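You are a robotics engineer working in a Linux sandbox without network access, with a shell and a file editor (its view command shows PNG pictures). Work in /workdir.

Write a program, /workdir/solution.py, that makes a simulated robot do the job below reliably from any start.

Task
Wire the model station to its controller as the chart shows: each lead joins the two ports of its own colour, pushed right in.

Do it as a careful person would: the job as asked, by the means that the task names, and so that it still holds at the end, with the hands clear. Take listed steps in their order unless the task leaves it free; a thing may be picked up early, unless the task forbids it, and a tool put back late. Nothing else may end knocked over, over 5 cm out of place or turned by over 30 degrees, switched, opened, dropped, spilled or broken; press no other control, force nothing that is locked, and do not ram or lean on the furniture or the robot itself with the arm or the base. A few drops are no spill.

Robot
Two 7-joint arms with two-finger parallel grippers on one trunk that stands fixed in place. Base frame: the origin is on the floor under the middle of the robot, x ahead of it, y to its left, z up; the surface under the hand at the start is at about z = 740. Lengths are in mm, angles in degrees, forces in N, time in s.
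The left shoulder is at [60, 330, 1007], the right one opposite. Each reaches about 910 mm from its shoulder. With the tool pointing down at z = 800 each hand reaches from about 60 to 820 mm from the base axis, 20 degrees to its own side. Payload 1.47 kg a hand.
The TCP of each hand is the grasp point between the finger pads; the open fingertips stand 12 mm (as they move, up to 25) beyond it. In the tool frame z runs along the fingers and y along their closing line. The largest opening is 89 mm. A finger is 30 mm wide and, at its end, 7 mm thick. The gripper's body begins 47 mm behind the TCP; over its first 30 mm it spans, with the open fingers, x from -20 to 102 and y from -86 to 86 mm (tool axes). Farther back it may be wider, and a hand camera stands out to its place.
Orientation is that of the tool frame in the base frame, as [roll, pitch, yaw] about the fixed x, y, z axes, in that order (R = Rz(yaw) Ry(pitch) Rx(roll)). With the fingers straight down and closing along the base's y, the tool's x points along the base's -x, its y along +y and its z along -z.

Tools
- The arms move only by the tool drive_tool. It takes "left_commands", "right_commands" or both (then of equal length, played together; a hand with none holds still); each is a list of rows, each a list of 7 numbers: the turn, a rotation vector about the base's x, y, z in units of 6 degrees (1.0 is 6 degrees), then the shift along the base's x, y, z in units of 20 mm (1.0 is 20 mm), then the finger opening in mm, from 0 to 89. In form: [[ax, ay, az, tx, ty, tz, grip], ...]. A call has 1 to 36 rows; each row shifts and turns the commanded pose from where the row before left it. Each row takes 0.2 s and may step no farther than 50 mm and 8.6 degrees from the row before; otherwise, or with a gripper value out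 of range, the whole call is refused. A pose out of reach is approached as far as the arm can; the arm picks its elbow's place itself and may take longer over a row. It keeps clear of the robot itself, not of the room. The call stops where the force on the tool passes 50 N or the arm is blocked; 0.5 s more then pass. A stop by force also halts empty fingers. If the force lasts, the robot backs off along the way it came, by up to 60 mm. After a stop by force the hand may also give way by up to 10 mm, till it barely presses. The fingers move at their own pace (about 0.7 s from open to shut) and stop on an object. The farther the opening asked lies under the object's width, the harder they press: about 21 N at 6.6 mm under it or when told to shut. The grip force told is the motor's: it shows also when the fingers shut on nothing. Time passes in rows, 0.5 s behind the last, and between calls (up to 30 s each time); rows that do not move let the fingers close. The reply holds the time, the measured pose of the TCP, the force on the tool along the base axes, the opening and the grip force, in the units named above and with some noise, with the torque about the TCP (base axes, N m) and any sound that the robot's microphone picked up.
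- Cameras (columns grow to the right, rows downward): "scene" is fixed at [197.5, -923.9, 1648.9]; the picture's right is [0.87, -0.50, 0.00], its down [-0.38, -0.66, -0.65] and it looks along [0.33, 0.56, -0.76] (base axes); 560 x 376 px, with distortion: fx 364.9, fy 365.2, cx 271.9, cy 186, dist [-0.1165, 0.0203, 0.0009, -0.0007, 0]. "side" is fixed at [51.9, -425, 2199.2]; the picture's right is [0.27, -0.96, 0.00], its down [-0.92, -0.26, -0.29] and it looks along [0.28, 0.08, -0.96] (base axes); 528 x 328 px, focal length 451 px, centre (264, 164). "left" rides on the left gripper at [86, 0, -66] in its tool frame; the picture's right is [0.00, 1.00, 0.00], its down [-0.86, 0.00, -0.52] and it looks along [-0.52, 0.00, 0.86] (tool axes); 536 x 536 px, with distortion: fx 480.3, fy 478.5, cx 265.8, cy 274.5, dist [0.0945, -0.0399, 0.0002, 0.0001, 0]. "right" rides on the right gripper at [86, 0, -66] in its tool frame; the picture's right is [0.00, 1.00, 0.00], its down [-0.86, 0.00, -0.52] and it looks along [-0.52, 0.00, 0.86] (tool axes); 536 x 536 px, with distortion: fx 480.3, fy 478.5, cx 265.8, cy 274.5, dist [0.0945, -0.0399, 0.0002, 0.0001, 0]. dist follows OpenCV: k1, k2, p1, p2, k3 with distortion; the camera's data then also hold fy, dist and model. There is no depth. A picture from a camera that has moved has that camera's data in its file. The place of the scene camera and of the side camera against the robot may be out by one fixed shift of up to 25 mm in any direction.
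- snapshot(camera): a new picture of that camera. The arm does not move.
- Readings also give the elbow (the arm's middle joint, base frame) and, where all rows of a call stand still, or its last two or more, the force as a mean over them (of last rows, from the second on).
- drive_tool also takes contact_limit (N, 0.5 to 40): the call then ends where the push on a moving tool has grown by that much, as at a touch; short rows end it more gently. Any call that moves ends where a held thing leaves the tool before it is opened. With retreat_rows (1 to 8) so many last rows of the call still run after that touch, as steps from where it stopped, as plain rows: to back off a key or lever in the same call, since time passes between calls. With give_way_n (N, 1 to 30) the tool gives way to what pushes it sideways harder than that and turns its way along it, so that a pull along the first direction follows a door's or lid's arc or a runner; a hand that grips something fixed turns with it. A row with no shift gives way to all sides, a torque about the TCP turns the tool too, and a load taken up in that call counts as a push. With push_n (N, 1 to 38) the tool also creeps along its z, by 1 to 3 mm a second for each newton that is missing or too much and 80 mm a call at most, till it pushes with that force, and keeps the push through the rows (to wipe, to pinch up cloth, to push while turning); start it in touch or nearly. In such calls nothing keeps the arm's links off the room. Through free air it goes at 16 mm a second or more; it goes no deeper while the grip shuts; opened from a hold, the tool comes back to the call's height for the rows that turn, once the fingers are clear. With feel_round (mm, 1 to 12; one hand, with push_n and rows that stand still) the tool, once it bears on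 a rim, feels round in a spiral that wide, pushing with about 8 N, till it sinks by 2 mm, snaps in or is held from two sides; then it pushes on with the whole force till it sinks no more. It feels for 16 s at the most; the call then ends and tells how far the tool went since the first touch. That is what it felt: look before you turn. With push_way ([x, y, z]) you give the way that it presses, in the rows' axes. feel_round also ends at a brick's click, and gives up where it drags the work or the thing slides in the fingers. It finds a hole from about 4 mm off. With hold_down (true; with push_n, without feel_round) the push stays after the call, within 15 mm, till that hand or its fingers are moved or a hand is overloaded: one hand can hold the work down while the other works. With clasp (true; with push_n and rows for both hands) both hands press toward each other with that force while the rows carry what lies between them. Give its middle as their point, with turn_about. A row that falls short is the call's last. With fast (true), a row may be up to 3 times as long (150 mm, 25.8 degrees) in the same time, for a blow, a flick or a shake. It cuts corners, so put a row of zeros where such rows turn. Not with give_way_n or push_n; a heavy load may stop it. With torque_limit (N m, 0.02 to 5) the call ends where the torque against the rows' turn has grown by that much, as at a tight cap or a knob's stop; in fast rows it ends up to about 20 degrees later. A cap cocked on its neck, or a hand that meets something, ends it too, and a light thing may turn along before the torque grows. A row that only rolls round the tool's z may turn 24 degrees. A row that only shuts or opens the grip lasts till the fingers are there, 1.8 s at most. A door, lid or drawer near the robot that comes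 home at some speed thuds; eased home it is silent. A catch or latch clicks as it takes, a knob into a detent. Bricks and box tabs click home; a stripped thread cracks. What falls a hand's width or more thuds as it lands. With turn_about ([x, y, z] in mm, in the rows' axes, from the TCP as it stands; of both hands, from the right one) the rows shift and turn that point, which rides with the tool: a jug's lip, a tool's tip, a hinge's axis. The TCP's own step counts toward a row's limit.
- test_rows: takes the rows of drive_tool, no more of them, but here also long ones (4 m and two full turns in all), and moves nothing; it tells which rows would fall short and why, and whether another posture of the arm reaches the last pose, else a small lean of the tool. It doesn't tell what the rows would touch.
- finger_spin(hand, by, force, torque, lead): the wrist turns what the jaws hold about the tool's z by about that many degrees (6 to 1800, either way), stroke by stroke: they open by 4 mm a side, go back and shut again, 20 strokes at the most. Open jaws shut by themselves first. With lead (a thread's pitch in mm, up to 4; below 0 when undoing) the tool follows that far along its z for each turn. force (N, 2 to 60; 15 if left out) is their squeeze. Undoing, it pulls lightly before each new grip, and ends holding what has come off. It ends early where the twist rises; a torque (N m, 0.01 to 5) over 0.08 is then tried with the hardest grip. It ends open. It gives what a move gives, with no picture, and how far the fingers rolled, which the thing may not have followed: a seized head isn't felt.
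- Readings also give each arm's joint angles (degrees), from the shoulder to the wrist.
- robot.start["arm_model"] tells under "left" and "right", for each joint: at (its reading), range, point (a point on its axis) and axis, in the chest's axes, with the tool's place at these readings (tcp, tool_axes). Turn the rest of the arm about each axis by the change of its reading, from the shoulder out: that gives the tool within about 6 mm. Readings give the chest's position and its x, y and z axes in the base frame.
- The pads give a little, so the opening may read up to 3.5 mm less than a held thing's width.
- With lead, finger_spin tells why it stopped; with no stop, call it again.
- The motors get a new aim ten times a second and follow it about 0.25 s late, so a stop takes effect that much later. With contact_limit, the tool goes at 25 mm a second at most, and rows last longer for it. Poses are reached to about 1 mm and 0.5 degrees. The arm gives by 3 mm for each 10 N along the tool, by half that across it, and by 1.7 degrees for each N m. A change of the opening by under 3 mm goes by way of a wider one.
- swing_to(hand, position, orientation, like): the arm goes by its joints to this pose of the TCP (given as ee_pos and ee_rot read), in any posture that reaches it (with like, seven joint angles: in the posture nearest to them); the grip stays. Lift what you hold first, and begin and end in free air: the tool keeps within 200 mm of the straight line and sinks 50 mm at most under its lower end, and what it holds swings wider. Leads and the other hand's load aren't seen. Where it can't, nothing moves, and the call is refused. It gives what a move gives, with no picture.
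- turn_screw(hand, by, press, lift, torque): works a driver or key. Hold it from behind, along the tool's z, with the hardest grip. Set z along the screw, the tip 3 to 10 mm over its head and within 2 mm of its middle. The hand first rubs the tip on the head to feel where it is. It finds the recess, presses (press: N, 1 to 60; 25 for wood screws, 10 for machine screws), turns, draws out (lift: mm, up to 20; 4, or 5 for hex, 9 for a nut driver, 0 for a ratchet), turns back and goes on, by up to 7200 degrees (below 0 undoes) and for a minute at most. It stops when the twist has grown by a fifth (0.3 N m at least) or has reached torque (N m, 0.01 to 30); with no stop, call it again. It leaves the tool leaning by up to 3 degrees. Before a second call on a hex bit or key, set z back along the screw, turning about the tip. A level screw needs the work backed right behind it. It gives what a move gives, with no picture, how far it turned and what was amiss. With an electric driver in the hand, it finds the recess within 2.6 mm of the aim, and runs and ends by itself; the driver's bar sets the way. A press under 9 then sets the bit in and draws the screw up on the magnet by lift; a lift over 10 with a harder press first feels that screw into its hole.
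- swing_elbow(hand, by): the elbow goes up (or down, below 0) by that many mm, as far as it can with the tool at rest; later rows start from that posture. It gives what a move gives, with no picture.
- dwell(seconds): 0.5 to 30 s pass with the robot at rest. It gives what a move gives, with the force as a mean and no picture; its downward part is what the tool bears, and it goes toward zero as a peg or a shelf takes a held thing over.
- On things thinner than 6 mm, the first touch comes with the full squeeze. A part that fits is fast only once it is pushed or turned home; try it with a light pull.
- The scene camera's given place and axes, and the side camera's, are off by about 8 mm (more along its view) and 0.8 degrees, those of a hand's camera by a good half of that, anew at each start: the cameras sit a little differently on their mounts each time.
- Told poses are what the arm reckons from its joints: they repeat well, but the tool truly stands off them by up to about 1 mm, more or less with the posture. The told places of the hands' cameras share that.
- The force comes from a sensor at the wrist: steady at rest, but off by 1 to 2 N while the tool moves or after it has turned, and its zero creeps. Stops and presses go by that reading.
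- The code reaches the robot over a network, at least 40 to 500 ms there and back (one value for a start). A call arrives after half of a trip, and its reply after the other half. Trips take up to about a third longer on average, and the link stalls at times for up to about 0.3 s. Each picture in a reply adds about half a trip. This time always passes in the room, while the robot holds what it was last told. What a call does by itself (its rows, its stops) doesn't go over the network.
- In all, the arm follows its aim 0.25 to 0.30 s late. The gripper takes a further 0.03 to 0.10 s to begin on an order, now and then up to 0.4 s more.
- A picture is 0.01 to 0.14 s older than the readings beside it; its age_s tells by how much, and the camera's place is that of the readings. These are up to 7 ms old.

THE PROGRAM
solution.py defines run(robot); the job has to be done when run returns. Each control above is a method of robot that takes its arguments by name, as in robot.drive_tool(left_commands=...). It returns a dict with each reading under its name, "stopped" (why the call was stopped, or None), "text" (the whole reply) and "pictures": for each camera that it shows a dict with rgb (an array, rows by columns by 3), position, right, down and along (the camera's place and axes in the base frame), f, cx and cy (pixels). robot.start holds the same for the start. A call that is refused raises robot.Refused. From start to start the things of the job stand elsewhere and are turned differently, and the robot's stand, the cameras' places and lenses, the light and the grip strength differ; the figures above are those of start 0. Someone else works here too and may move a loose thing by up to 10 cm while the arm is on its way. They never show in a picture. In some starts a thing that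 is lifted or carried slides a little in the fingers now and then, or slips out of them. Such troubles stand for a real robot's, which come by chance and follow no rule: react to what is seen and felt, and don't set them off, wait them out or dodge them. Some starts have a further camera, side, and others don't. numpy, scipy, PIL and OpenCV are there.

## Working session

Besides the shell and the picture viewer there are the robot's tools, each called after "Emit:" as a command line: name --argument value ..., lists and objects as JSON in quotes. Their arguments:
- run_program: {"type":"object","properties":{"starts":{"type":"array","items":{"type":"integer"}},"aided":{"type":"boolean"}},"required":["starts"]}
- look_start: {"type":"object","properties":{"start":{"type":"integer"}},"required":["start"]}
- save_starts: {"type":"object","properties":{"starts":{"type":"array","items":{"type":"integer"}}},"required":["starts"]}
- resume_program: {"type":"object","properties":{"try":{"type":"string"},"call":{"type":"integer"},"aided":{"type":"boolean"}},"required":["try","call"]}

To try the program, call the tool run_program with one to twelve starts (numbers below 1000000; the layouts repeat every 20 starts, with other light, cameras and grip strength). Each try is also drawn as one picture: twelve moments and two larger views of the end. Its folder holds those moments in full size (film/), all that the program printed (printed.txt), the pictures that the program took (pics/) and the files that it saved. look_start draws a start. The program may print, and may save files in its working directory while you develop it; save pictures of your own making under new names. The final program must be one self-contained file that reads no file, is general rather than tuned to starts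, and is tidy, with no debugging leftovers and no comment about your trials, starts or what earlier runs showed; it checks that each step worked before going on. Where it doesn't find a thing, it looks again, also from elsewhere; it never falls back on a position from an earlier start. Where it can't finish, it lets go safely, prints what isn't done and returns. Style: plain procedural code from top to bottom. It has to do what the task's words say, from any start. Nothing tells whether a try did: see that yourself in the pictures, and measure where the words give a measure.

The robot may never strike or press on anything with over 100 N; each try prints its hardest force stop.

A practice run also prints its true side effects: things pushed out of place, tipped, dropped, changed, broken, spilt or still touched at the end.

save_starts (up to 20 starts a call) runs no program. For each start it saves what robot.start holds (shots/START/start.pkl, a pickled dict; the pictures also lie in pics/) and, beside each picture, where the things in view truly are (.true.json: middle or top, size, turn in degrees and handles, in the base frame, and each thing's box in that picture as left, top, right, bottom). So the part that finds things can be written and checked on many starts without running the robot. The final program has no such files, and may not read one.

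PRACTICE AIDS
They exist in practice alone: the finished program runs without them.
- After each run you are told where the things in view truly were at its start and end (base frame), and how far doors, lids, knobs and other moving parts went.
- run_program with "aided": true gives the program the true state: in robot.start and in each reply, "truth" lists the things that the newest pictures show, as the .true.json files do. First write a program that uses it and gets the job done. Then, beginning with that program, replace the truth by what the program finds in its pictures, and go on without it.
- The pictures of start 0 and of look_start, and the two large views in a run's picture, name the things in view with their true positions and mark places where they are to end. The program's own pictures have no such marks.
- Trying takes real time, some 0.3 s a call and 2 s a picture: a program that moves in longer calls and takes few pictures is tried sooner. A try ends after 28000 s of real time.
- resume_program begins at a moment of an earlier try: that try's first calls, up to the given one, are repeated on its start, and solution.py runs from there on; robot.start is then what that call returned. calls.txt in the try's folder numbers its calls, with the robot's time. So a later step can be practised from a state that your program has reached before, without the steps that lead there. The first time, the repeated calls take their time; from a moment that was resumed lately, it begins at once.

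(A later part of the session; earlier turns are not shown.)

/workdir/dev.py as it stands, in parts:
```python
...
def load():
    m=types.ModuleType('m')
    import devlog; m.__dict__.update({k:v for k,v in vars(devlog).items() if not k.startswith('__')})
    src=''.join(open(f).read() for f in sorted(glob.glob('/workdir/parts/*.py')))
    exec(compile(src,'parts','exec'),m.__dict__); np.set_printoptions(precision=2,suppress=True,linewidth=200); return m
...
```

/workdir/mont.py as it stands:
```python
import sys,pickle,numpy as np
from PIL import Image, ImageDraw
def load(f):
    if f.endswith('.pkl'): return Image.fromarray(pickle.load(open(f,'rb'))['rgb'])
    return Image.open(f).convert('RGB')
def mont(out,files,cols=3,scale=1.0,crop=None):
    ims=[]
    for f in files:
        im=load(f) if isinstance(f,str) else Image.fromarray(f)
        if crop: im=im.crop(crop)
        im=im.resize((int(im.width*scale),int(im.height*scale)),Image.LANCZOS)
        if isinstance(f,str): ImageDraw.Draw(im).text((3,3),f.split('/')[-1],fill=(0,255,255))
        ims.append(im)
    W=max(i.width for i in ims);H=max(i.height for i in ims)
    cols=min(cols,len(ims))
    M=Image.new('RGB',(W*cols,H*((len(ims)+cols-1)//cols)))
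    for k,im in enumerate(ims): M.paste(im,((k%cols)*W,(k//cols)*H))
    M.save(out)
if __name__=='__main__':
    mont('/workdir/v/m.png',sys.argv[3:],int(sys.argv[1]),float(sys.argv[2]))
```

Emit:
run_program --starts '[61,64,67,68,70,71,72,73,74,75,77,78]'

```text
start 61: the program did not end by itself; ended at 265 s after 128 calls; force stops 0; side effects: the physics blew up; yellow lead is still touched; red lead is still touched; blue lead is still touched; white lead is still touched; black lead is still touched; picture: runs/012_start61/film.png
truly, at the start (base frame, mm): yellow lead middle [593.0, 200.0, 742.0]; yellow plug middle [743.0, 187.0, 746.0], turned 72.0 degrees; yellow plug middle [731.0, 148.0, 746.0], turned 73.0 degrees; red lead middle [255.0, -91.0, 744.0]; red plug middle [225.0, 57.0, 746.0], turned 179.0 degrees; red plug middle [265.0, 57.0, 746.0], turned 179.0 degrees; blue lead middle [333.0, -84.0, 743.0]; blue plug middle [309.0, 65.0, 746.0], turned 177.0 degrees; blue plug middle [349.0, 63.0, 746.0], turned 177.0 degrees; white lead middle [350.0, -32.0, 743.0]; white plug middle [392.0, 112.0, 746.0], turned 154.0 degrees; white plug middle [428.0, 95.0, 746.0], turned 154.0 degrees; black lead middle [656.0, 392.0, 740.0]; black plug middle [800.0, 349.0, 746.0], turned 64.0 degrees; black plug middle [783.0, 313.0, 746.0], turned 64.0 degrees; green lead middle [750.0, 136.0, 742.0]

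start 64: the program ran to its end; ended at 740 s after 341 calls; force stops 0; side effects: none; picture: runs/012_start64/film.png
truly, at the start (base frame, mm): yellow lead middle [583.0, -10.0, 743.0]; yellow plug middle [734.0, -19.0, 746.0], turned 74.0 degrees; yellow plug middle [723.0, -57.0, 746.0], turned 74.0 degrees; red lead middle [320.0, -125.0, 745.0]; red plug middle [230.0, -5.0, 746.0], turned -154.0 degrees; red plug middle [266.0, 13.0, 746.0], turned -154.0 degrees; blue lead middle [341.0, -134.0, 744.0]; blue plug middle [308.0, 13.0, 746.0], turned -180.0 degrees; blue plug middle [348.0, 13.0, 746.0], turned -180.0 degrees; white lead middle [417.0, -150.0, 742.0]; white plug middle [389.0, -2.0, 746.0], turned 178.0 degrees; white plug middle [429.0, -3.0, 746.0], turned 178.0 degrees; black lead middle [692.0, 265.0, 742.0]; black plug middle [842.0, 282.0, 746.0], turned 84.0 degrees; black plug middle [838.0, 242.0, 746.0], turned 84.0 degrees; green lead middle [670.0, 58.0, 743.0]
truly, at the end (base frame, mm): yellow lead middle [404.0, -398.0, 768.0]; yellow plug middle [497.0, -218.0, 781.0], turned -92.0 degrees; yellow plug middle [492.0, -584.0, 781.0], turned 99.0 degrees; red lead middle [429.0, -316.0, 766.0]; red plug middle [493.0, -492.0, 781.0], turned 88.0 degrees; red plug middle [498.0, -127.0, 781.0], turned 88.0 degrees; blue lead middle [394.0, -489.0, 766.0]; blue plug middle [492.0, -630.0, 781.0], turned -90.0 degrees; blue plug middle [495.0, -356.0, 781.0], turned 88.0 degrees; white lead middle [393.0, -480.0, 757.0]; white plug middle [491.0, -676.0, 781.0], turned 88.0 degrees; white plug middle [496.0, -310.0, 781.0], turned 89.0 degrees; black lead middle [394.0, -310.0, 756.0]; black plug middle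 [494.0, -446.0, 781.0], turned -79.0 degrees; black plug middle [497.0, -172.0, 781.0], turned 88.0 degrees; green lead middle [386.0, -389.0, 769.0]
All six leads are plugged in.

start 67: the program ran to its end; ended at 722 s after 388 calls; force stops 0; side effects: none; picture: runs/012_start67/film.png
truly, at the start (base frame, mm): yellow lead middle [726.0, -16.0, 742.0]; yellow plug middle [845.0, 75.0, 746.0], turned 115.0 degrees; yellow plug middle [862.0, 39.0, 746.0], turned 115.0 degrees; red lead middle [296.0, -197.0, 744.0]; red plug middle [236.0, -59.0, 746.0], turned -165.0 degrees; red plug middle [274.0, -48.0, 746.0], turned -165.0 degrees; blue lead middle [327.0, -188.0, 743.0]; blue plug middle [310.0, -38.0, 746.0], turned 178.0 degrees; blue plug middle [350.0, -39.0, 746.0], turned 178.0 degrees; white lead middle [380.0, -123.0, 743.0]; white plug middle [434.0, 18.0, 746.0], turned 150.0 degrees; white plug middle [469.0, -2.0, 746.0], turned 150.0 degrees; black lead middle [592.0, 175.0, 742.0]; black plug middle [735.0, 223.0, 746.0], turned 96.0 degrees; black plug middle [739.0, 183.0, 746.0], turned 96.0 degrees; green lead middle [688.0, 152.0, 743.0]
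truly, at the end (base frame, mm): yellow lead middle [427.0, -407.0, 772.0]; yellow plug middle [510.0, -234.0, 781.0], turned -90.0 degrees; yellow plug middle [514.0, -600.0, 781.0], turned 93.0 degrees; red lead middle [433.0, -352.0, 758.0]; red plug middle [513.0, -508.0, 781.0], turned -88.0 degrees; red plug middle [509.0, -142.0, 781.0], turned 89.0 degrees; blue lead middle [389.0, -513.0, 765.0]; blue plug middle [514.0, -646.0, 781.0], turned -90.0 degrees; blue plug middle [511.0, -372.0, 781.0], turned 91.0 degrees; white lead middle [444.0, -486.0, 773.0]; white plug middle [515.0, -692.0, 781.0], turned 90.0 degrees; white plug middle [511.0, -326.0, 781.0], turned 91.0 degrees; black lead middle [407.0, -326.0, 759.0]; black plug middle [512.0, -462.0, 781.0], turned -89.0 degrees; black plug middle [510.0, -188.0, 781.0], turned 90.0 degrees; green lead middle [422.0, -404.0, 778.0]
All six leads are plugged in.

start 68: the program ran to its end; ended at 796 s after 413 calls; force stops 0; side effects: none; picture: runs/012_start68/film.png
truly, at the start (base frame, mm): yellow lead middle [624.0, 75.0, 744.0]; yellow plug middle [764.0, 19.0, 746.0], turned 60.0 degrees; yellow plug middle [744.0, -16.0, 746.0], turned 60.0 degrees; red lead middle [230.0, -235.0, 742.0]; red plug middle [216.0, -85.0, 746.0], turned 173.0 degrees; red plug middle [256.0, -89.0, 746.0], turned 173.0 degrees; blue lead middle [336.0, -241.0, 744.0]; blue plug middle [303.0, -94.0, 746.0], turned -178.0 degrees; blue plug middle [342.0, -92.0, 746.0], turned -178.0 degrees; white lead middle [399.0, -181.0, 742.0]; white plug middle [387.0, -30.0, 746.0], turned 171.0 degrees; white plug middle [426.0, -36.0, 746.0], turned 171.0 degrees; black lead middle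 [585.0, 73.0, 744.0]; black plug middle [727.0, 123.0, 746.0], turned 99.0 degrees; black plug middle [734.0, 84.0, 746.0], turned 99.0 degrees; green lead middle [686.0, 69.0, 744.0]
truly, at the end (base frame, mm): yellow lead middle [430.0, -469.0, 768.0]; yellow plug middle [509.0, -671.0, 781.0], turned 91.0 degrees; yellow plug middle [500.0, -305.0, 781.0], turned 92.0 degrees; red lead middle [429.0, -402.0, 764.0]; red plug middle [507.0, -579.0, 781.0], turned 9.0 degrees; red plug middle [498.0, -213.0, 781.0], turned 91.0 degrees; blue lead middle [408.0, -581.0, 753.0]; blue plug middle [510.0, -717.0, 781.0], turned 82.0 degrees; blue plug middle [503.0, -443.0, 781.0], turned 90.0 degrees; white lead middle [446.0, -579.0, 767.0]; white plug middle [511.0, -763.0, 781.0], turned -89.0 degrees; white plug middle [502.0, -397.0, 781.0], turned 91.0 degrees; black lead middle [400.0, -399.0, 759.0]; black plug middle [506.0, -533.0, 781.0], turned -88.0 degrees; black plug middle [499.0, -259.0, 781.0], turned 92.0 degrees; green lead middle [434.0, -455.0, 755.0]
All six leads are plugged in.

start 70: the program ran to its end; ended at 696 s after 352 calls; force stops 0; side effects: none; picture: runs/012_start70/film.png
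truly, at the start (base frame, mm): yellow lead middle [698.0, 2.0, 742.0]; yellow plug middle [849.0, 3.0, 746.0], turned 78.0 degrees; yellow plug middle [841.0, -36.0, 746.0], turned 78.0 degrees; red lead middle [230.0, -193.0, 742.0]; red plug middle [223.0, -43.0, 746.0], turned 170.0 degrees; red plug middle [262.0, -49.0, 746.0], turned 170.0 degrees; blue lead middle [334.0, -199.0, 743.0]; blue plug middle [306.0, -50.0, 746.0], turned 178.0 degrees; blue plug middle [346.0, -51.0, 746.0], turned 178.0 degrees; white lead middle [373.0, -185.0, 743.0]; white plug middle [391.0, -36.0, 746.0], turned 161.0 degrees; white plug middle [429.0, -48.0, 746.0], turned 162.0 degrees; black lead middle [781.0, 318.0, 717.0]; black plug middle [904.0, 257.0, 746.0], turned -125.0 degrees; black plug middle [879.0, 224.0, 746.0], turned 52.0 degrees; green lead middle [604.0, 88.0, 742.0]
truly, at the end (base frame, mm): yellow lead middle [415.0, -424.0, 767.0]; yellow plug middle [506.0, -610.0, 781.0], turned 51.0 degrees; yellow plug middle [498.0, -245.0, 781.0], turned 89.0 degrees; red lead middle [426.0, -340.0, 764.0]; red plug middle [504.0, -518.0, 781.0], turned -83.0 degrees; red plug middle [496.0, -153.0, 781.0], turned 91.0 degrees; blue lead middle [423.0, -535.0, 762.0]; blue plug middle [507.0, -656.0, 781.0], turned 97.0 degrees; blue plug middle [501.0, -382.0, 781.0], turned -90.0 degrees; white lead middle [409.0, -523.0, 760.0]; white plug middle [508.0, -702.0, 781.0], turned 89.0 degrees; white plug middle [500.0, -337.0, 781.0], turned 91.0 degrees; black lead middle [400.0, -346.0, 770.0]; black plug middle [497.0, -198.0, 781.0], turned -89.0 degrees; black plug middle [503.0, -472.0, 781.0], turned -89.0 degrees; green lead middle [398.0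, -429.0, 756.0]
All six leads are plugged in.

start 71: the program ran to its end; ended at 674 s after 341 calls; force stops 0; side effects: none; picture: runs/012_start71/film.png
truly, at the start (base frame, mm): yellow lead middle [686.0, 148.0, 745.0]; yellow plug middle [833.0, 112.0, 746.0], turned 65.0 degrees; yellow plug middle [816.0, 76.0, 746.0], turned 65.0 degrees; red lead middle [243.0, -90.0, 742.0]; red plug middle [236.0, 60.0, 746.0], turned 169.0 degrees; red plug middle [275.0, 53.0, 746.0], turned 169.0 degrees; blue lead middle [344.0, -120.0, 742.0]; blue plug middle [311.0, 27.0, 746.0], turned 179.0 degrees; blue plug middle [351.0, 27.0, 746.0], turned 180.0 degrees; white lead middle [442.0, -120.0, 742.0]; white plug middle [398.0, 24.0, 746.0], turned -176.0 degrees; white plug middle [437.0, 28.0, 746.0], turned -176.0 degrees; black lead middle [601.0, 232.0, 744.0]; black plug middle [718.0, 328.0, 746.0], turned 119.0 degrees; black plug middle [738.0, 293.0, 746.0], turned 119.0 degrees; green lead middle [626.0, 136.0, 742.0]
truly, at the end (base frame, mm): yellow lead middle [396.0, -368.0, 765.0]; yellow plug middle [493.0, -559.0, 781.0], turned -89.0 degrees; yellow plug middle [508.0, -194.0, 781.0], turned 87.0 degrees; red lead middle [413.0, -295.0, 762.0]; red plug middle [496.0, -468.0, 781.0], turned 41.0 degrees; red plug middle [512.0, -102.0, 781.0], turned 87.0 degrees; blue lead middle [400.0, -448.0, 766.0]; blue plug middle [491.0, -605.0, 781.0], turned -92.0 degrees; blue plug middle [502.0, -332.0, 781.0], turned 88.0 degrees; white lead middle [394.0, -469.0, 753.0]; white plug middle [489.0, -651.0, 781.0], turned 86.0 degrees; white plug middle [504.0, -286.0, 781.0], turned 87.0 degrees; black lead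 middle [400.0, -281.0, 761.0]; black plug middle [510.0, -148.0, 781.0], turned -93.0 degrees; black plug middle [498.0, -422.0, 781.0], turned -94.0 degrees; green lead middle [384.0, -362.0, 771.0]
All six leads are plugged in.

start 72: the program ran to its end; ended at 705 s after 375 calls; force stops 0; side effects: none; picture: runs/012_start72/film.png
truly, at the start (base frame, mm): yellow lead middle [705.0, 29.0, 742.0]; yellow plug middle [845.0, -27.0, 746.0], turned 55.0 degrees; yellow plug middle [822.0, -60.0, 746.0], turned 55.0 degrees; red lead middle [254.0, -148.0, 744.0]; red plug middle [218.0, -1.0, 746.0], turned -179.0 degrees; red plug middle [258.0, 0.0, 746.0], turned -179.0 degrees; blue lead middle [328.0, -179.0, 742.0]; blue plug middle [305.0, -30.0, 746.0], turned 176.0 degrees; blue plug middle [345.0, -32.0, 746.0], turned 176.0 degrees; white lead middle [449.0, -188.0, 748.0]; white plug middle [398.0, -46.0, 746.0], turned -172.0 degrees; white plug middle [437.0, -40.0, 746.0], turned -172.0 degrees; black lead middle [672.0, 235.0, 744.0]; black plug middle [820.0, 266.0, 746.0], turned 89.0 degrees; black plug middle [819.0, 226.0, 746.0], turned 89.0 degrees; green lead middle [740.0, 163.0, 742.0]
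truly, at the end (base frame, mm): yellow lead middle [401.0, -357.0, 771.0]; yellow plug middle [509.0, -540.0, 781.0], turned -87.0 degrees; yellow plug middle [486.0, -174.0, 781.0], turned 96.0 degrees; red lead middle [419.0, -277.0, 764.0]; red plug middle [503.0, -447.0, 781.0], turned 91.0 degrees; red plug middle [481.0, -82.0, 781.0], turned 93.0 degrees; blue lead middle [408.0, -418.0, 754.0]; blue plug middle [511.0, -585.0, 781.0], turned -84.0 degrees; blue plug middle [495.0, -312.0, 781.0], turned 95.0 degrees; white lead middle [450.0, -439.0, 772.0]; white plug middle [492.0, -266.0, 781.0], turned 92.0 degrees; white plug middle [514.0, -631.0, 781.0], turned 93.0 degrees; black lead middle [389.0, -278.0, 759.0]; black plug middle [484.0, -128.0, 781.0], turned -88.0 degrees; black plug middle [500.0, -401.0, 781.0], turned 93.0 degrees; green lead middle [385.0, -357.0, 756.0]
All six leads are plugged in.

start 73: the program ran to its end; ended at 724 s after 356 calls; force stops 0; side effects: none; picture: runs/012_start73/film.png
truly, at the start (base frame, mm): yellow lead middle [659.0, 81.0, 742.0]; yellow plug middle [801.0, 132.0, 746.0], turned 97.0 degrees; yellow plug middle [806.0, 93.0, 746.0], turned 97.0 degrees; red lead middle [276.0, -42.0, 744.0]; red plug middle [256.0, 106.0, 746.0], turned -167.0 degrees; blue lead middle [342.0, -74.0, 742.0]; blue plug middle [308.0, 72.0, 746.0], turned -178.0 degrees; blue plug middle [348.0, 74.0, 746.0], turned -178.0 degrees; white lead middle [453.0, -33.0, 747.0]; white plug middle [394.0, 106.0, 746.0], turned -169.0 degrees; white plug middle [433.0, 114.0, 746.0], turned -169.0 degrees; black lead middle [720.0, 420.0, 716.0]; black plug middle [848.0, 372.0, 746.0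], turned -117.0 degrees; black plug middle [829.0, 335.0, 746.0], turned 61.0 degrees; green lead middle [744.0, 266.0, 742.0]; green plug middle [894.0, 252.0, 746.0], turned 72.0 degrees
truly, at the end (base frame, mm): yellow lead middle [418.0, -315.0, 770.0]; yellow plug middle [499.0, -132.0, 781.0], turned -89.0 degrees; yellow plug middle [509.0, -498.0, 781.0], turned 98.0 degrees; red lead middle [435.0, -232.0, 768.0]; red plug middle [506.0, -406.0, 781.0], turned -47.0 degrees; red plug middle [496.0, -40.0, 781.0], turned 91.0 degrees; blue lead middle [448.0, -365.0, 772.0]; blue plug middle [510.0, -544.0, 781.0], turned -88.0 degrees; blue plug middle [502.0, -270.0, 781.0], turned 90.0 degrees; white lead middle [404.0, -404.0, 754.0]; white plug middle [511.0, -590.0, 781.0], turned -86.0 degrees; white plug middle [501.0, -224.0, 781.0], turned 91.0 degrees; black lead middle [411.0, -228.0, 771.0]; black plug middle [497.0, -86.0, 781.0], turned -88.0 degrees; black plug middle [505.0, -360.0, 781.0], turned -88.0 degrees; green lead middle [394.0, -317.0, 766.0]
All six leads are plugged in.

start 74: the program ran to its end; ended at 679 s after 347 calls; force stops 0; side effects: none; picture: runs/012_start74/film.png
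truly, at the start (base frame, mm): yellow lead middle [628.0, 124.0, 743.0]; yellow plug middle [779.0, 123.0, 746.0], turned 79.0 degrees; yellow plug middle [772.0, 83.0, 746.0], turned 80.0 degrees; red lead middle [293.0, -60.0, 743.0]; red plug middle [233.0, 78.0, 746.0], turned -166.0 degrees; red plug middle [272.0, 87.0, 746.0], turned -166.0 degrees; blue lead middle [341.0, -70.0, 744.0]; blue plug middle [311.0, 78.0, 746.0], turned 180.0 degrees; blue plug middle [351.0, 77.0, 746.0], turned 179.0 degrees; white lead middle [402.0, -83.0, 742.0]; white plug middle [381.0, 66.0, 746.0], turned 176.0 degrees; white plug middle [421.0, 64.0, 746.0], turned 176.0 degrees; black lead middle [600.0, 328.0, 742.0]; black plug middle [750.0, 345.0, 746.0], turned 83.0 degrees; black plug middle [746.0, 305.0, 746.0], turned 83.0 degrees; green lead middle [758.0, 121.0, 743.0]
truly, at the end (base frame, mm): yellow lead middle [400.0, -262.0, 766.0]; yellow plug middle [503.0, -85.0, 781.0], turned -93.0 degrees; yellow plug middle [489.0, -451.0, 781.0], turned -99.0 degrees; red lead middle [424.0, -184.0, 768.0]; red plug middle [493.0, -359.0, 781.0], turned 86.0 degrees; red plug middle [506.0, 7.0, 781.0], turned 87.0 degrees; blue lead middle [414.0, -302.0, 764.0]; blue plug middle [488.0, -497.0, 781.0], turned 87.0 degrees; blue plug middle [498.0, -223.0, 781.0], turned 87.0 degrees; white lead middle [397.0, -332.0, 761.0]; white plug middle [486.0, -542.0, 781.0], turned -69.0 degrees; white plug middle [499.0, -177.0, 781.0], turned 86.0 degrees; black lead middle [402.0, -183.0, 767.0]; black plug middle [494.0, -313.0, 781.0], turned -89.0 degrees; black plug middle [504.0, -39.0, 781.0], turned 87.0 degrees; green lead middle [371.0, -251.0,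 767.0]
All six leads are plugged in.

start 75: the program ran to its end; ended at 1851 s after 850 calls; force stops 0; side effects: none; picture: runs/012_start75/film.png
truly, at the start (base frame, mm): yellow lead middle [626.0, 54.0, 745.0]; yellow plug middle [733.0, 161.0, 746.0], turned 123.0 degrees; yellow plug middle [755.0, 128.0, 746.0], turned 123.0 degrees; red lead middle [266.0, -50.0, 743.0]; red plug middle [227.0, 96.0, 746.0], turned -177.0 degrees; red plug middle [267.0, 98.0, 746.0], turned -177.0 degrees; blue lead middle [345.0, -56.0, 743.0]; blue plug middle [304.0, 89.0, 746.0], turned -177.0 degrees; blue plug middle [344.0, 92.0, 746.0], turned -177.0 degrees; white lead middle [406.0, -59.0, 742.0]; white plug middle [378.0, 89.0, 746.0], turned 178.0 degrees; white plug middle [418.0, 88.0, 746.0], turned 178.0 degrees; black lead middle [632.0, 343.0, 742.0]; black plug middle [777.0, 386.0, 746.0], turned 94.0 degrees; black plug middle [780.0, 346.0, 746.0], turned 94.0 degrees; green lead middle [745.0, 197.0, 746.0]
truly, at the end (base frame, mm): yellow lead middle [427.0, -328.0, 768.0]; yellow plug middle [502.0, -522.0, 781.0], turned -92.0 degrees; red lead middle [438.0, -258.0, 764.0]; red plug middle [504.0, -430.0, 781.0], turned 86.0 degrees; blue lead middle [427.0, -401.0, 764.0]; blue plug middle [501.0, -568.0, 781.0], turned -91.0 degrees; blue plug middle [506.0, -294.0, 781.0], turned 86.0 degrees; white lead middle [409.0, -419.0, 753.0]; white plug middle [500.0, -614.0, 781.0], turned -91.0 degrees; white plug middle [507.0, -248.0, 781.0], turned 90.0 degrees; black lead middle [397.0, -223.0, 761.0]; black plug middle [499.0, -383.0, 781.0], turned -96.0 degrees; green lead middle [399.0, -336.0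, 758.0]; green plug middle [503.0, -476.0, 781.0], turned 86.0 degrees; green plug middle [508.0, -202.0, 781.0], turned 88.0 degrees
Not plugged in: black at the station

start 77: the program ran to its end; ended at 748 s after 369 calls; force stops 0; side effects: none; picture: runs/012_start77/film.png
truly, at the start (base frame, mm): yellow lead middle [634.0, 90.0, 742.0]; yellow plug middle [785.0, 91.0, 746.0], turned 78.0 degrees; yellow plug middle [777.0, 52.0, 746.0], turned 78.0 degrees; red lead middle [235.0, -73.0, 742.0]; red plug middle [276.0, 68.0, 746.0], turned 166.0 degrees; blue lead middle [343.0, -70.0, 742.0]; blue plug middle [311.0, 78.0, 746.0], turned 179.0 degrees; blue plug middle [351.0, 78.0, 746.0], turned 180.0 degrees; white lead middle [445.0, -99.0, 745.0]; white plug middle [400.0, 45.0, 746.0], turned -175.0 degrees; white plug middle [440.0, 49.0, 746.0], turned -175.0 degrees; black lead middle [706.0, 408.0, 731.0]; black plug middle [844.0, 357.0, 746.0], turned -118.0 degrees; black plug middle [824.0, 321.0, 746.0], turned 61.0 degrees; green lead middle [667.0, 264.0, 742.0]; green plug middle [817.0, 256.0, 746.0], turned 74.0 degrees
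truly, at the end (base frame, mm): yellow lead middle [407.0, -318.0, 766.0]; yellow plug middle [489.0, -503.0, 781.0], turned -87.0 degrees; yellow plug middle [500.0, -137.0, 781.0], turned 88.0 degrees; red lead middle [437.0, -234.0, 769.0]; red plug middle [492.0, -411.0, 781.0], turned -84.0 degrees; red plug middle [503.0, -45.0, 781.0], turned 88.0 degrees; blue lead middle [397.0, -404.0, 758.0]; blue plug middle [488.0, -549.0, 781.0], turned -90.0 degrees; blue plug middle [496.0, -275.0, 781.0], turned 87.0 degrees; white lead middle [391.0, -405.0, 757.0]; white plug middle [487.0, -595.0, 781.0], turned 87.0 degrees; white plug middle [497.0, -229.0, 781.0], turned 88.0 degrees; black lead middle [397.0, -226.0, 761.0]; black plug middle [502.0, -91.0, 781.0], turned -92.0 degrees; black plug middle [494.0, -365.0, 781.0], turned -92.0 degrees; green lead middle [383.0, -316.0, 766.0]
All six leads are plugged in.

start 78: the program ran to its end; ended at 639 s after 344 calls; force stops 0; side effects: none; picture: runs/012_start78/film.png
truly, at the start (base frame, mm): yellow lead middle [700.0, 128.0, 742.0]; yellow plug middle [849.0, 106.0, 746.0], turned 69.0 degrees; yellow plug middle [835.0, 69.0, 746.0], turned 69.0 degrees; red lead middle [343.0, -153.0, 742.0]; red plug middle [289.0, -13.0, 746.0], turned -170.0 degrees; red plug middle [328.0, -5.0, 746.0], turned -169.0 degrees; blue lead middle [389.0, -120.0, 743.0]; blue plug middle [361.0, 28.0, 746.0], turned 179.0 degrees; blue plug middle [401.0, 28.0, 746.0], turned 180.0 degrees; white lead middle [482.0, -97.0, 742.0]; white plug middle [439.0, 48.0, 746.0], turned -176.0 degrees; white plug middle [478.0, 50.0, 746.0], turned -176.0 degrees; black lead middle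 [669.0, 355.0, 734.0]; black plug middle [808.0, 305.0, 746.0], turned -118.0 degrees; black plug middle [788.0, 268.0, 746.0], turned 61.0 degrees; green lead middle [625.0, 202.0, 743.0]
truly, at the end (base frame, mm): yellow lead middle [467.0, -307.0, 769.0]; yellow plug middle [558.0, -489.0, 781.0], turned 86.0 degrees; yellow plug middle [563.0, -123.0, 781.0], turned 90.0 degrees; red lead middle [496.0, -221.0, 767.0]; red plug middle [559.0, -397.0, 781.0], turned 60.0 degrees; red plug middle [564.0, -31.0, 781.0], turned 87.0 degrees; blue lead middle [456.0, -398.0, 756.0]; blue plug middle [558.0, -535.0, 781.0], turned 87.0 degrees; blue plug middle [561.0, -261.0, 781.0], turned 88.0 degrees; white lead middle [461.0, -387.0, 753.0]; white plug middle [557.0, -581.0, 781.0], turned 88.0 degrees; white plug middle [562.0, -215.0, 781.0], turned 89.0 degrees; black lead middle [462.0, -217.0, 766.0]; black plug middle [564.0, -77.0, 781.0], turned -90.0 degrees; black plug middle [560.0, -351.0, 781.0], turned -90.0 degrees; green lead middle [456.0, -310.0, 757.0]
All six leads are plugged in.
```

View /workdir/runs/012_start61/film.png

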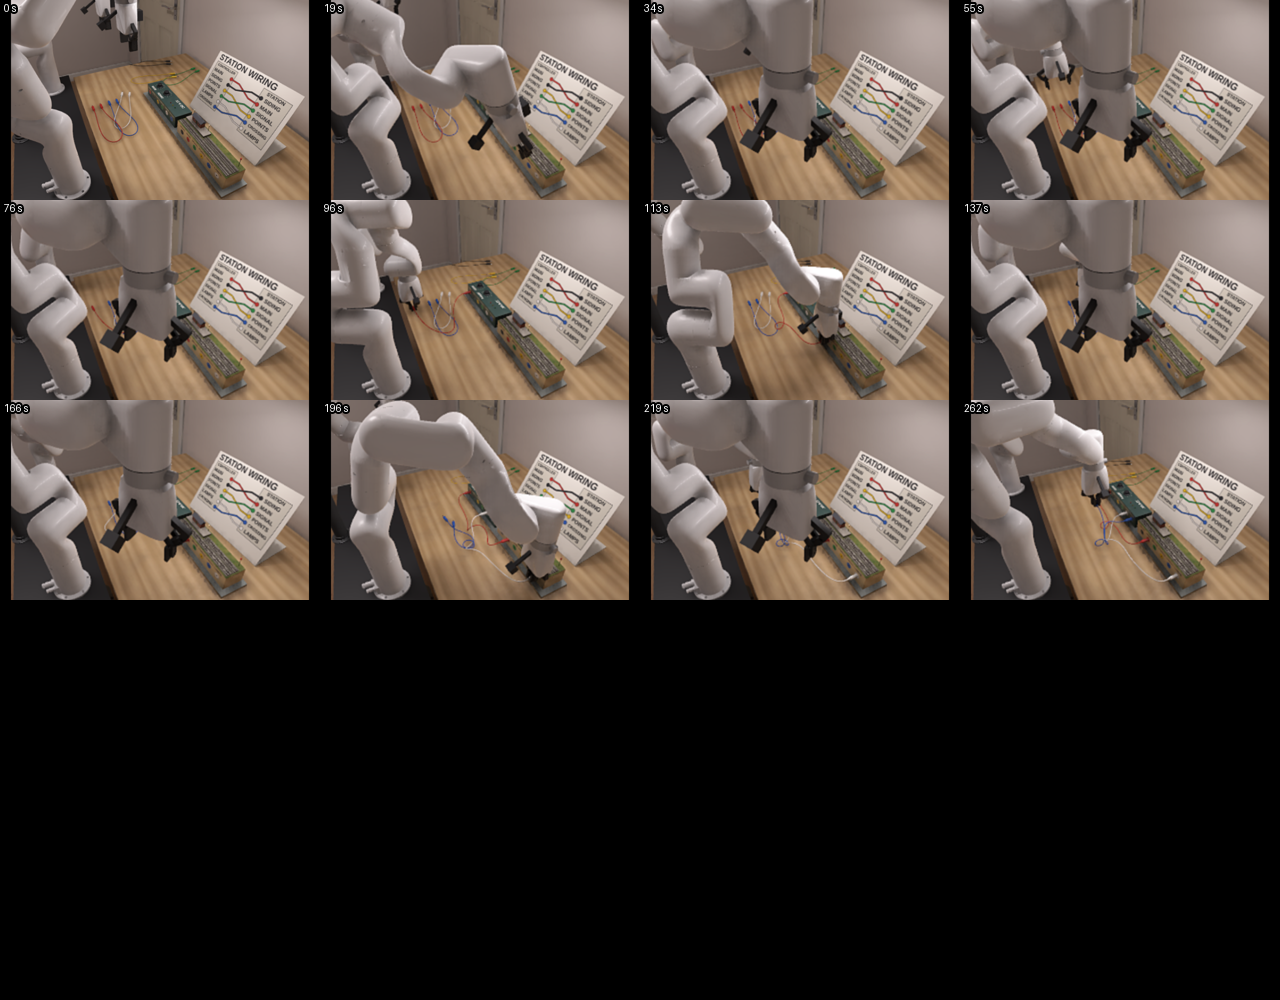

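View /workdir/runs/012_start75/film.png

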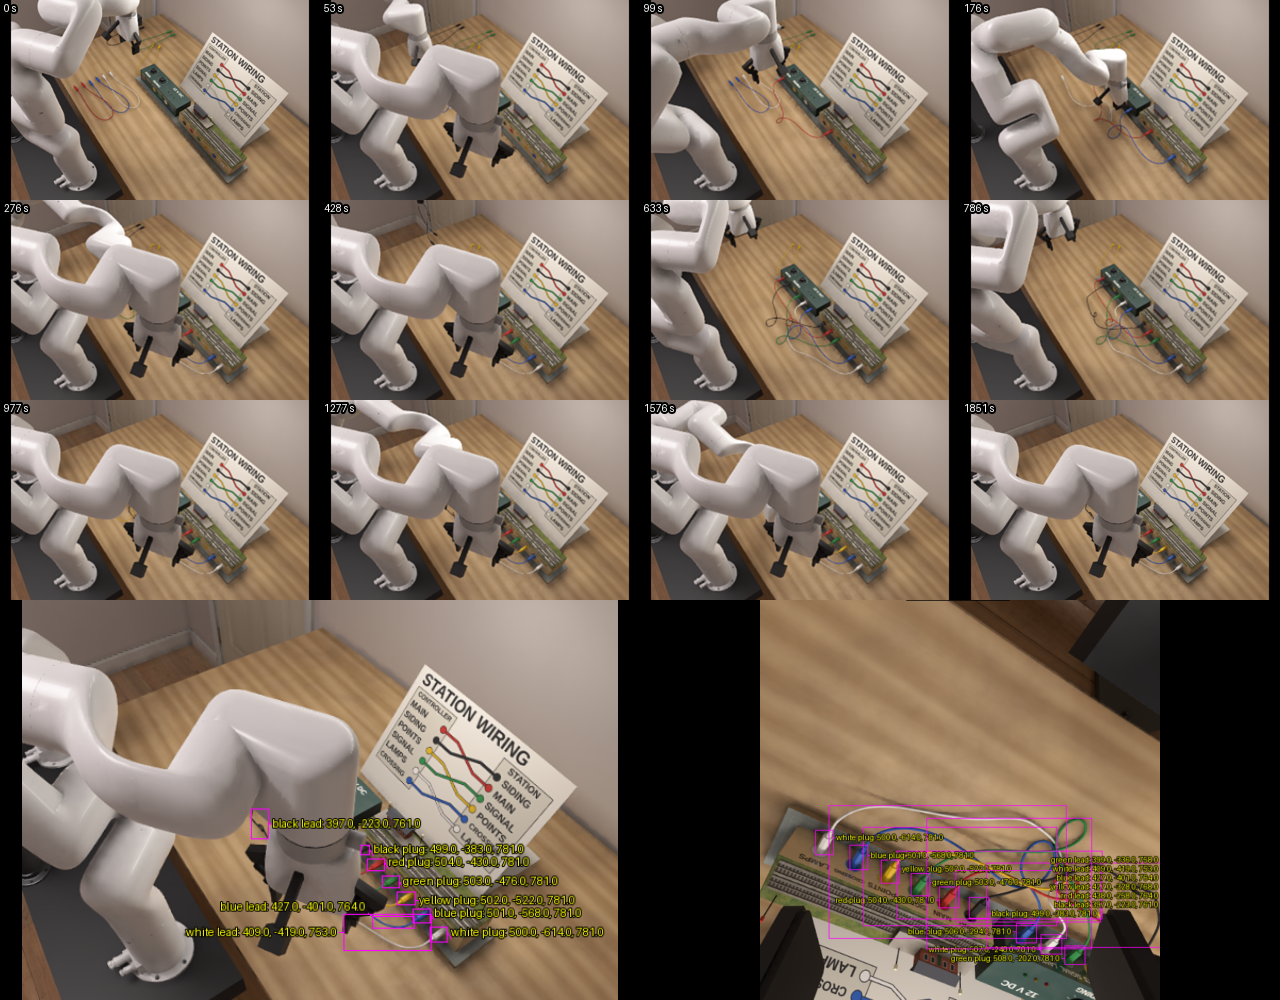

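```bash
cd /workdir; ls runs/012_start61 runs/012_start61/pics | head -60; tail -n 30 runs/012_start61/calls.txt | cut -c1-250; cat runs/012_start61/printed.txt
```

```text
runs/012_start61:
calls.txt
film
film.png
pics
printed.txt
solution.py

runs/012_start61/pics:
000_left.json
000_left.png
000_right.json
000_right.png
000_scene.json
000_scene.png
000_side.json
000_side.png
004_right.json
004_right.png
006_right.json
006_right.png
009_right.json
009_right.png
012_right.json
012_right.png
014_right.json
014_right.png
018_left.json
018_left.png
021_left.json
021_left.png
023_left.json
023_left.png
026_left.json
026_left.png
030_right.json
030_right.png
034_left.json
034_left.png
043_left.json
043_left.png
057_right.json
057_right.png
066_right.json
066_right.png
078_right.json
078_right.png
082_left.json
082_left.png
091_left.json
091_left.png
104_right.json
104_right.png
112_right.json
112_right.png
124_right.json
124_right.png
128_left.json
128_left.png
135_left.json
99 203.5 s snapshot
100 207.7 s swing_to
101 210.8 s swing_to
102 211.2 s snapshot
103 213.6 s drive_tool
104 215.6 s drive_tool
105 217.2 s drive_tool
106 219.1 s drive_tool
107 222.3 s swing_to
108 222.8 s snapshot
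109 224.7 s drive_tool
110 226.6 s drive_tool
111 232.8 s drive_tool
112 234.4 s drive_tool
113 235.8 s drive_tool
114 237.1 s drive_tool
115 238.8 s drive_tool
116 240.4 s drive_tool
117 243.6 s swing_to
118 246.5 s swing_to
119 246.9 s snapshot
120 249.0 s swing_to
121 249.4 s snapshot
122 251.4 s drive_tool
123 254.3 s drive_tool
124 255.7 s drive_tool
125 258.8 s drive_tool
126 262.0 s drive_tool
127 263.8 s swing_to
128 265.1 s swing_to
```

```bash
cd /workdir; ls runs/012_start61/film; python3 mont.py 3 0.8 runs/012_start61/pics/{104_right,112_right,124_right,128_left,135_left}.png $(ls runs/012_start61/pics/*.png | tail -n 4 | head -1); ls runs/012_start61/pics/*.png | tail -n 12
```

```text
00_0s.png
01_19s.png
02_34s.png
03_55s.png
04_76s.png
05_96s.png
06_113s.png
07_137s.png
08_166s.png
09_196s.png
10_219s.png
11_262s.png
runs/012_start61/pics/057_right.png
runs/012_start61/pics/066_right.png
runs/012_start61/pics/078_right.png
runs/012_start61/pics/082_left.png
runs/012_start61/pics/091_left.png
runs/012_start61/pics/104_right.png
runs/012_start61/pics/112_right.png
runs/012_start61/pics/124_right.png
runs/012_start61/pics/128_left.png
runs/012_start61/pics/135_left.png
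runs/012_start61/pics/148_right.png
runs/012_start61/pics/150_right.png
```

```bash
cd /workdir; python3 mont.py 3 0.85 runs/012_start61/pics/{104_right,124_right,128_left,135_left,148_right,150_right}.png
```

```text
(no output)
```

View /workdir/v/m.png

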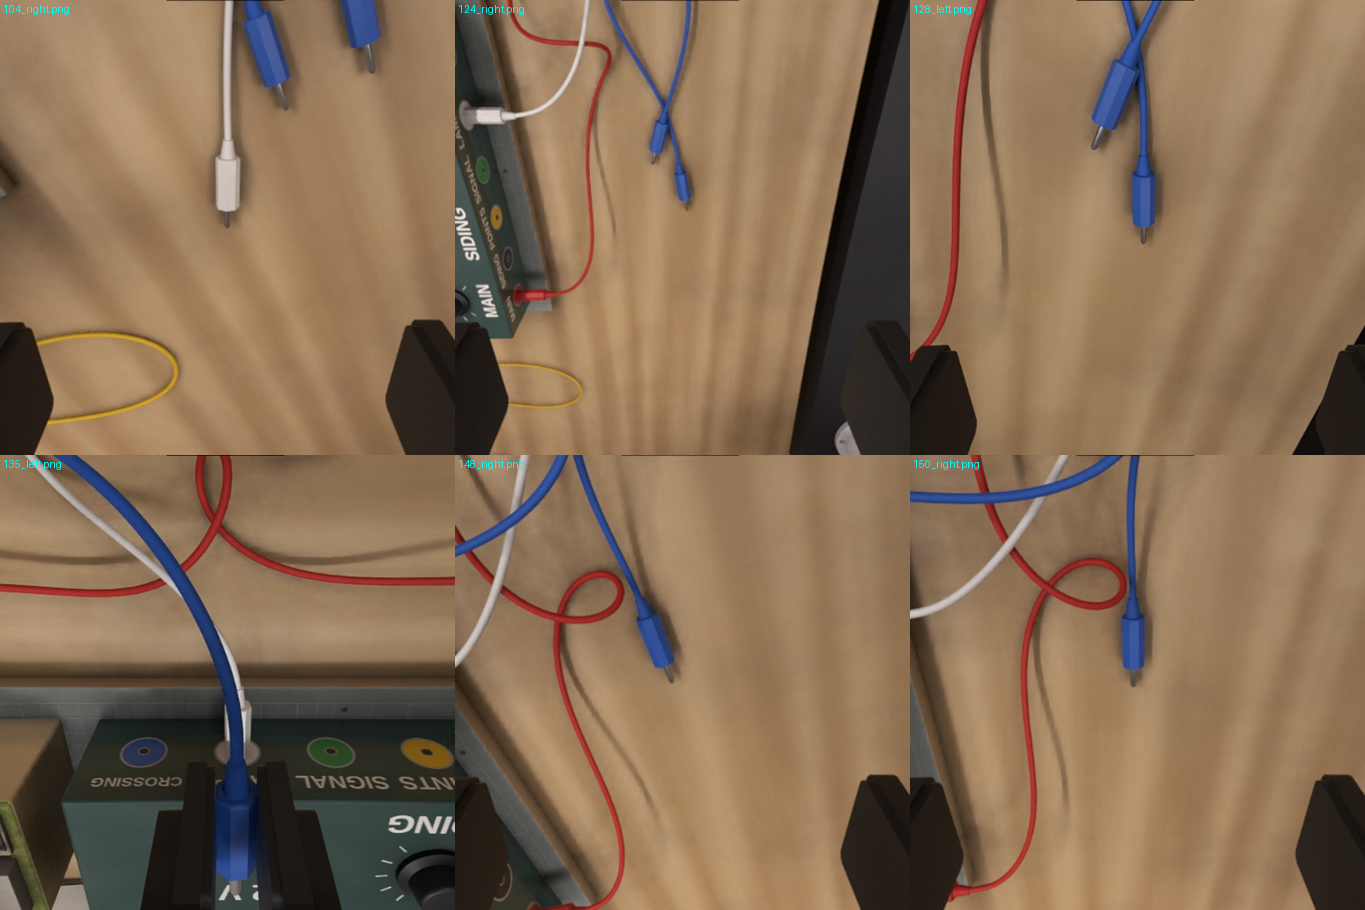

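```bash
cd /workdir; python3 - <<'E'
import cv2,numpy as np
fs=['00_0s','05_96s','06_113s','09_196s','10_219s','11_262s']
ims=[cv2.imread('runs/012_start61/film/%s.png'%f) for f in fs]
print(ims[0].shape)
h,w=ims[0].shape[:2]
ims=[cv2.resize(i[int(.3*h):int(.95*h),int(.2*w):int(.75*w)],None,fx=480/(0.55*w),fy=480/(0.55*w),interpolation=cv2.INTER_CUBIC) for i in ims]
cv2.imwrite('v/m.png',np.vstack([np.hstack(ims[:3]),np.hstack(ims[3:])]))
E
```

```text
(400, 640, 3)
```

View /workdir/v/m.png

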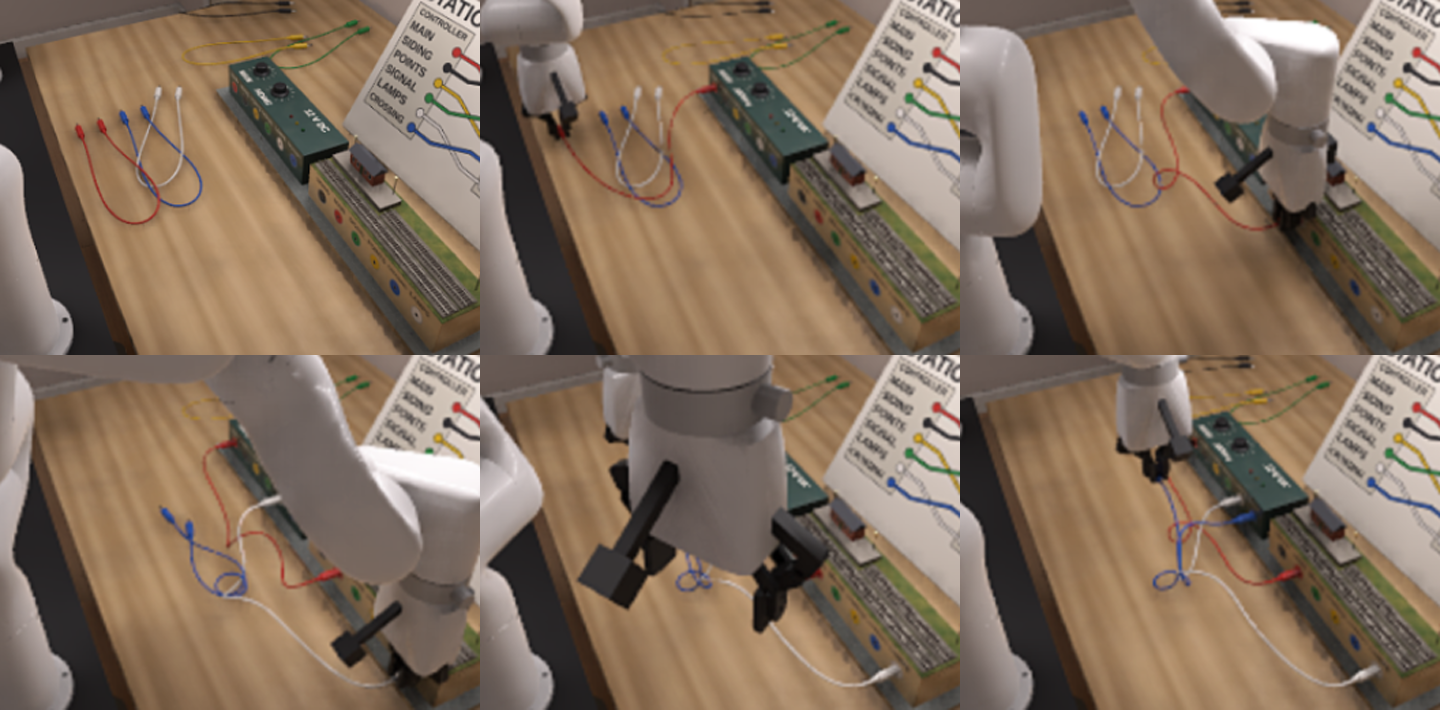

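```bash
cd /workdir; python3 - <<'E'
import json,glob,numpy as np
for f in sorted(glob.glob('runs/012_start75/pics/*.json')):
    j=json.load(open(f))
    n=f.split('/')[-1][:-5]
    if int(n[:3])>270 and int(n[:3])<520: print(n,np.round(j['position']).astype(int).tolist(),end='; ')
E
echo; awk 'NR>=270 && NR<=420 {printf "%s %s %s; ", $1,$2,substr($4,1,5)}' runs/012_start75/calls.txt
```

```text
271_left [438, 184, 1146]; 276_left [501, 410, 946]; 301_right [382, -286, 1087]; 304_left [374, -44, 946]; 311_left [390, -60, 946]; 322_right [337, -54, 946]; 330_right [383, -426, 946]; 341_right [349, -336, 1116]; 344_left [440, 183, 1146]; 347_right [354, -127, 1116]; 349_right [345, -706, 1117]; 353_left [392, 314, 1146]; 356_right [346, -534, 1116]; 361_left [422, -255, 947]; 375_right [381, -287, 1086]; 378_left [469, 235, 1116]; 382_right [385, -77, 1086]; 384_right [375, -656, 1086]; 387_left [423, 364, 1116]; 390_right [379, -484, 1086]; 396_left [431, -248, 947]; 409_right [319, -385, 1137]; 412_left [407, 134, 1166]; 416_right [323, -175, 1136]; 418_right [312, -756, 1137]; 421_left [362, 265, 1166]; 424_right [317, -582, 1136]; 430_left [424, -256, 946]; 444_right [351, -336, 1116]; 447_left [438, 186, 1146]; 451_right [354, -126, 1117]; 453_right [344, -707, 1116]; 456_left [392, 314, 1146]; 459_right [347, -534, 1116]; 464_left [332, -191, 945]; 478_right [381, -286, 1086]; 481_left [469, 233, 1116]; 484_right [385, -77, 1087]; 486_right [374, -657, 1087]; 488_right [342, -304, 946]; 490_right [342, -304, 946]; 496_left [396, -91, 946]; 509_right [351, -336, 1116]; 512_left [438, 186, 1146]; 516_left [539, 99, 946]; 
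270 484.0 drive; 271 485.2 drive; 272 486.2 drive; 273 487.3 drive; 274 488.7 drive; 275 489.9 drive; 276 493.3 swing; 277 496.2 swing; 278 496.3 snaps; 279 498.0 drive; 280 499.8 drive; 281 501.2 drive; 282 503.0 drive; 283 505.0 swing; 284 507.8 swing; 285 507.9 snaps; 286 509.4 drive; 287 511.0 drive; 288 516.9 drive; 289 534.1 drive; 290 535.3 drive; 291 538.0 drive; 292 539.4 drive; 293 540.9 drive; 294 543.1 swing; 295 543.2 snaps; 296 545.9 swing; 297 548.0 swing; 298 548.0 snaps; 299 550.3 swing; 300 553.8 swing; 301 553.9 snaps; 302 557.7 swing; 303 557.8 snaps; 304 560.2 swing; 305 567.0 swing; 306 567.1 snaps; 307 573.7 swing; 308 579.9 swing; 309 580.0 snaps; 310 586.3 swing; 311 587.7 drive; 312 592.2 swing; 313 594.2 drive; 314 594.3 snaps; 315 596.5 drive; 316 600.9 drive; 317 601.7 drive; 318 602.8 drive; 319 605.6 drive; 320 608.6 drive; 321 611.0 drive; 322 612.1 drive; 323 613.7 drive; 324 615.6 drive; 325 619.9 swing; 326 622.1 swing; 327 622.2 snaps; 328 625.0 swing; 329 627.9 swing; 330 628.0 snaps; 331 630.4 swing; 332 633.2 swing; 333 633.3 snaps; 334 636.8 swing; 335 636.9 snaps; 336 639.7 swing; 337 645.6 swing; 338 645.7 snaps; 339 652.0 swing; 340 657.2 swing; 341 657.3 snaps; 342 663.0 swing; 343 664.2 drive; 344 668.6 swing; 345 670.7 drive; 346 670.8 snaps; 347 672.3 drive; 348 676.9 drive; 349 678.5 drive; 350 679.8 drive; 351 682.6 drive; 352 685.5 drive; 353 688.1 drive; 354 689.1 drive; 355 690.7 drive; 356 692.0 drive; 357 696.4 swing; 358 698.3 swing; 359 698.4 snaps; 360 700.8 swing; 361 703.2 swing; 362 703.3 snaps; 363 706.3 swing; 364 709.0 swing; 365 709.1 snaps; 366 712.1 swing; 367 712.2 snaps; 368 714.9 swing; 369 721.0 swing; 370 721.1 snaps; 371 727.8 swing; 372 733.3 swing; 373 733.4 snaps; 374 739.6 swing; 375 741.1 drive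; 376 745.4 swing; 377 746.7 drive; 378 746.8 snaps; 379 748.3 drive; 380 752.7 drive; 381 753.7 drive; 382 754.7 drive; 383 757.5 drive; 384 759.6 drive; 385 761.6 drive; 386 764.0 drive; 387 765.1 drive; 388 766.7 drive; 389 768.2 drive; 390 772.5 swing; 391 774.6 swing; 392 774.7 snaps; 393 777.3 swing; 394 780.0 swing; 395 780.1 snaps; 396 783.1 swing; 397 785.7 swing; 398 785.8 snaps; 399 789.0 swing; 400 789.1 snaps; 401 791.5 swing; 402 798.3 swing; 403 798.4 snaps; 404 805.1 swing; 405 810.5 swing; 406 810.6 snaps; 407 816.5 swing; 408 817.9 drive; 409 824.0 swing; 410 825.3 drive; 411 825.4 snaps; 412 827.0 drive; 413 831.4 drive; 414 832.2 drive; 415 833.5 drive; 416 836.3 drive; 417 838.0 drive; 418 840.6 drive; 419 841.7 drive; 420 843.3 drive; 
```

```bash
cd /workdir; python3 mont.py 3 0.85 runs/012_start75/pics/{322_right,330_right,349_right}.png; cat > solution.py <<'E'
import numpy as np, cv2
from scipy.spatial.transform import Rotation
def run(robot):
    def show(tag,r):
        print(tag, r['right_ee_pos'], r['right_ee_rot'], r['right_ft_force'], r['right_ft_torque'], r['right_width'], '|', r['stopped'], [l for l in r['text'].split('\n') if not l.startswith(('left','right_','chest','clock'))])
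    r=robot.start; show('288',r)
    R=Rotation.from_euler('xyz',r['right_ee_rot'],degrees=True).as_matrix()
    f=-R[:,0]; f[2]=0; f/=np.linalg.norm(f); print(f)
    robot.snapshot(camera='right'); robot.snapshot(camera='scene')
    r=robot.drive_tool(right_commands=[[0.0]*7]*3,push_n=20,push_way=f.tolist(),feel_round=1); show('289',r)
    robot.snapshot(camera='right')
    r=robot.drive_tool(right_commands=[[0.0]*7]*3); show('still',r)
E
```

```text
(no output)
```

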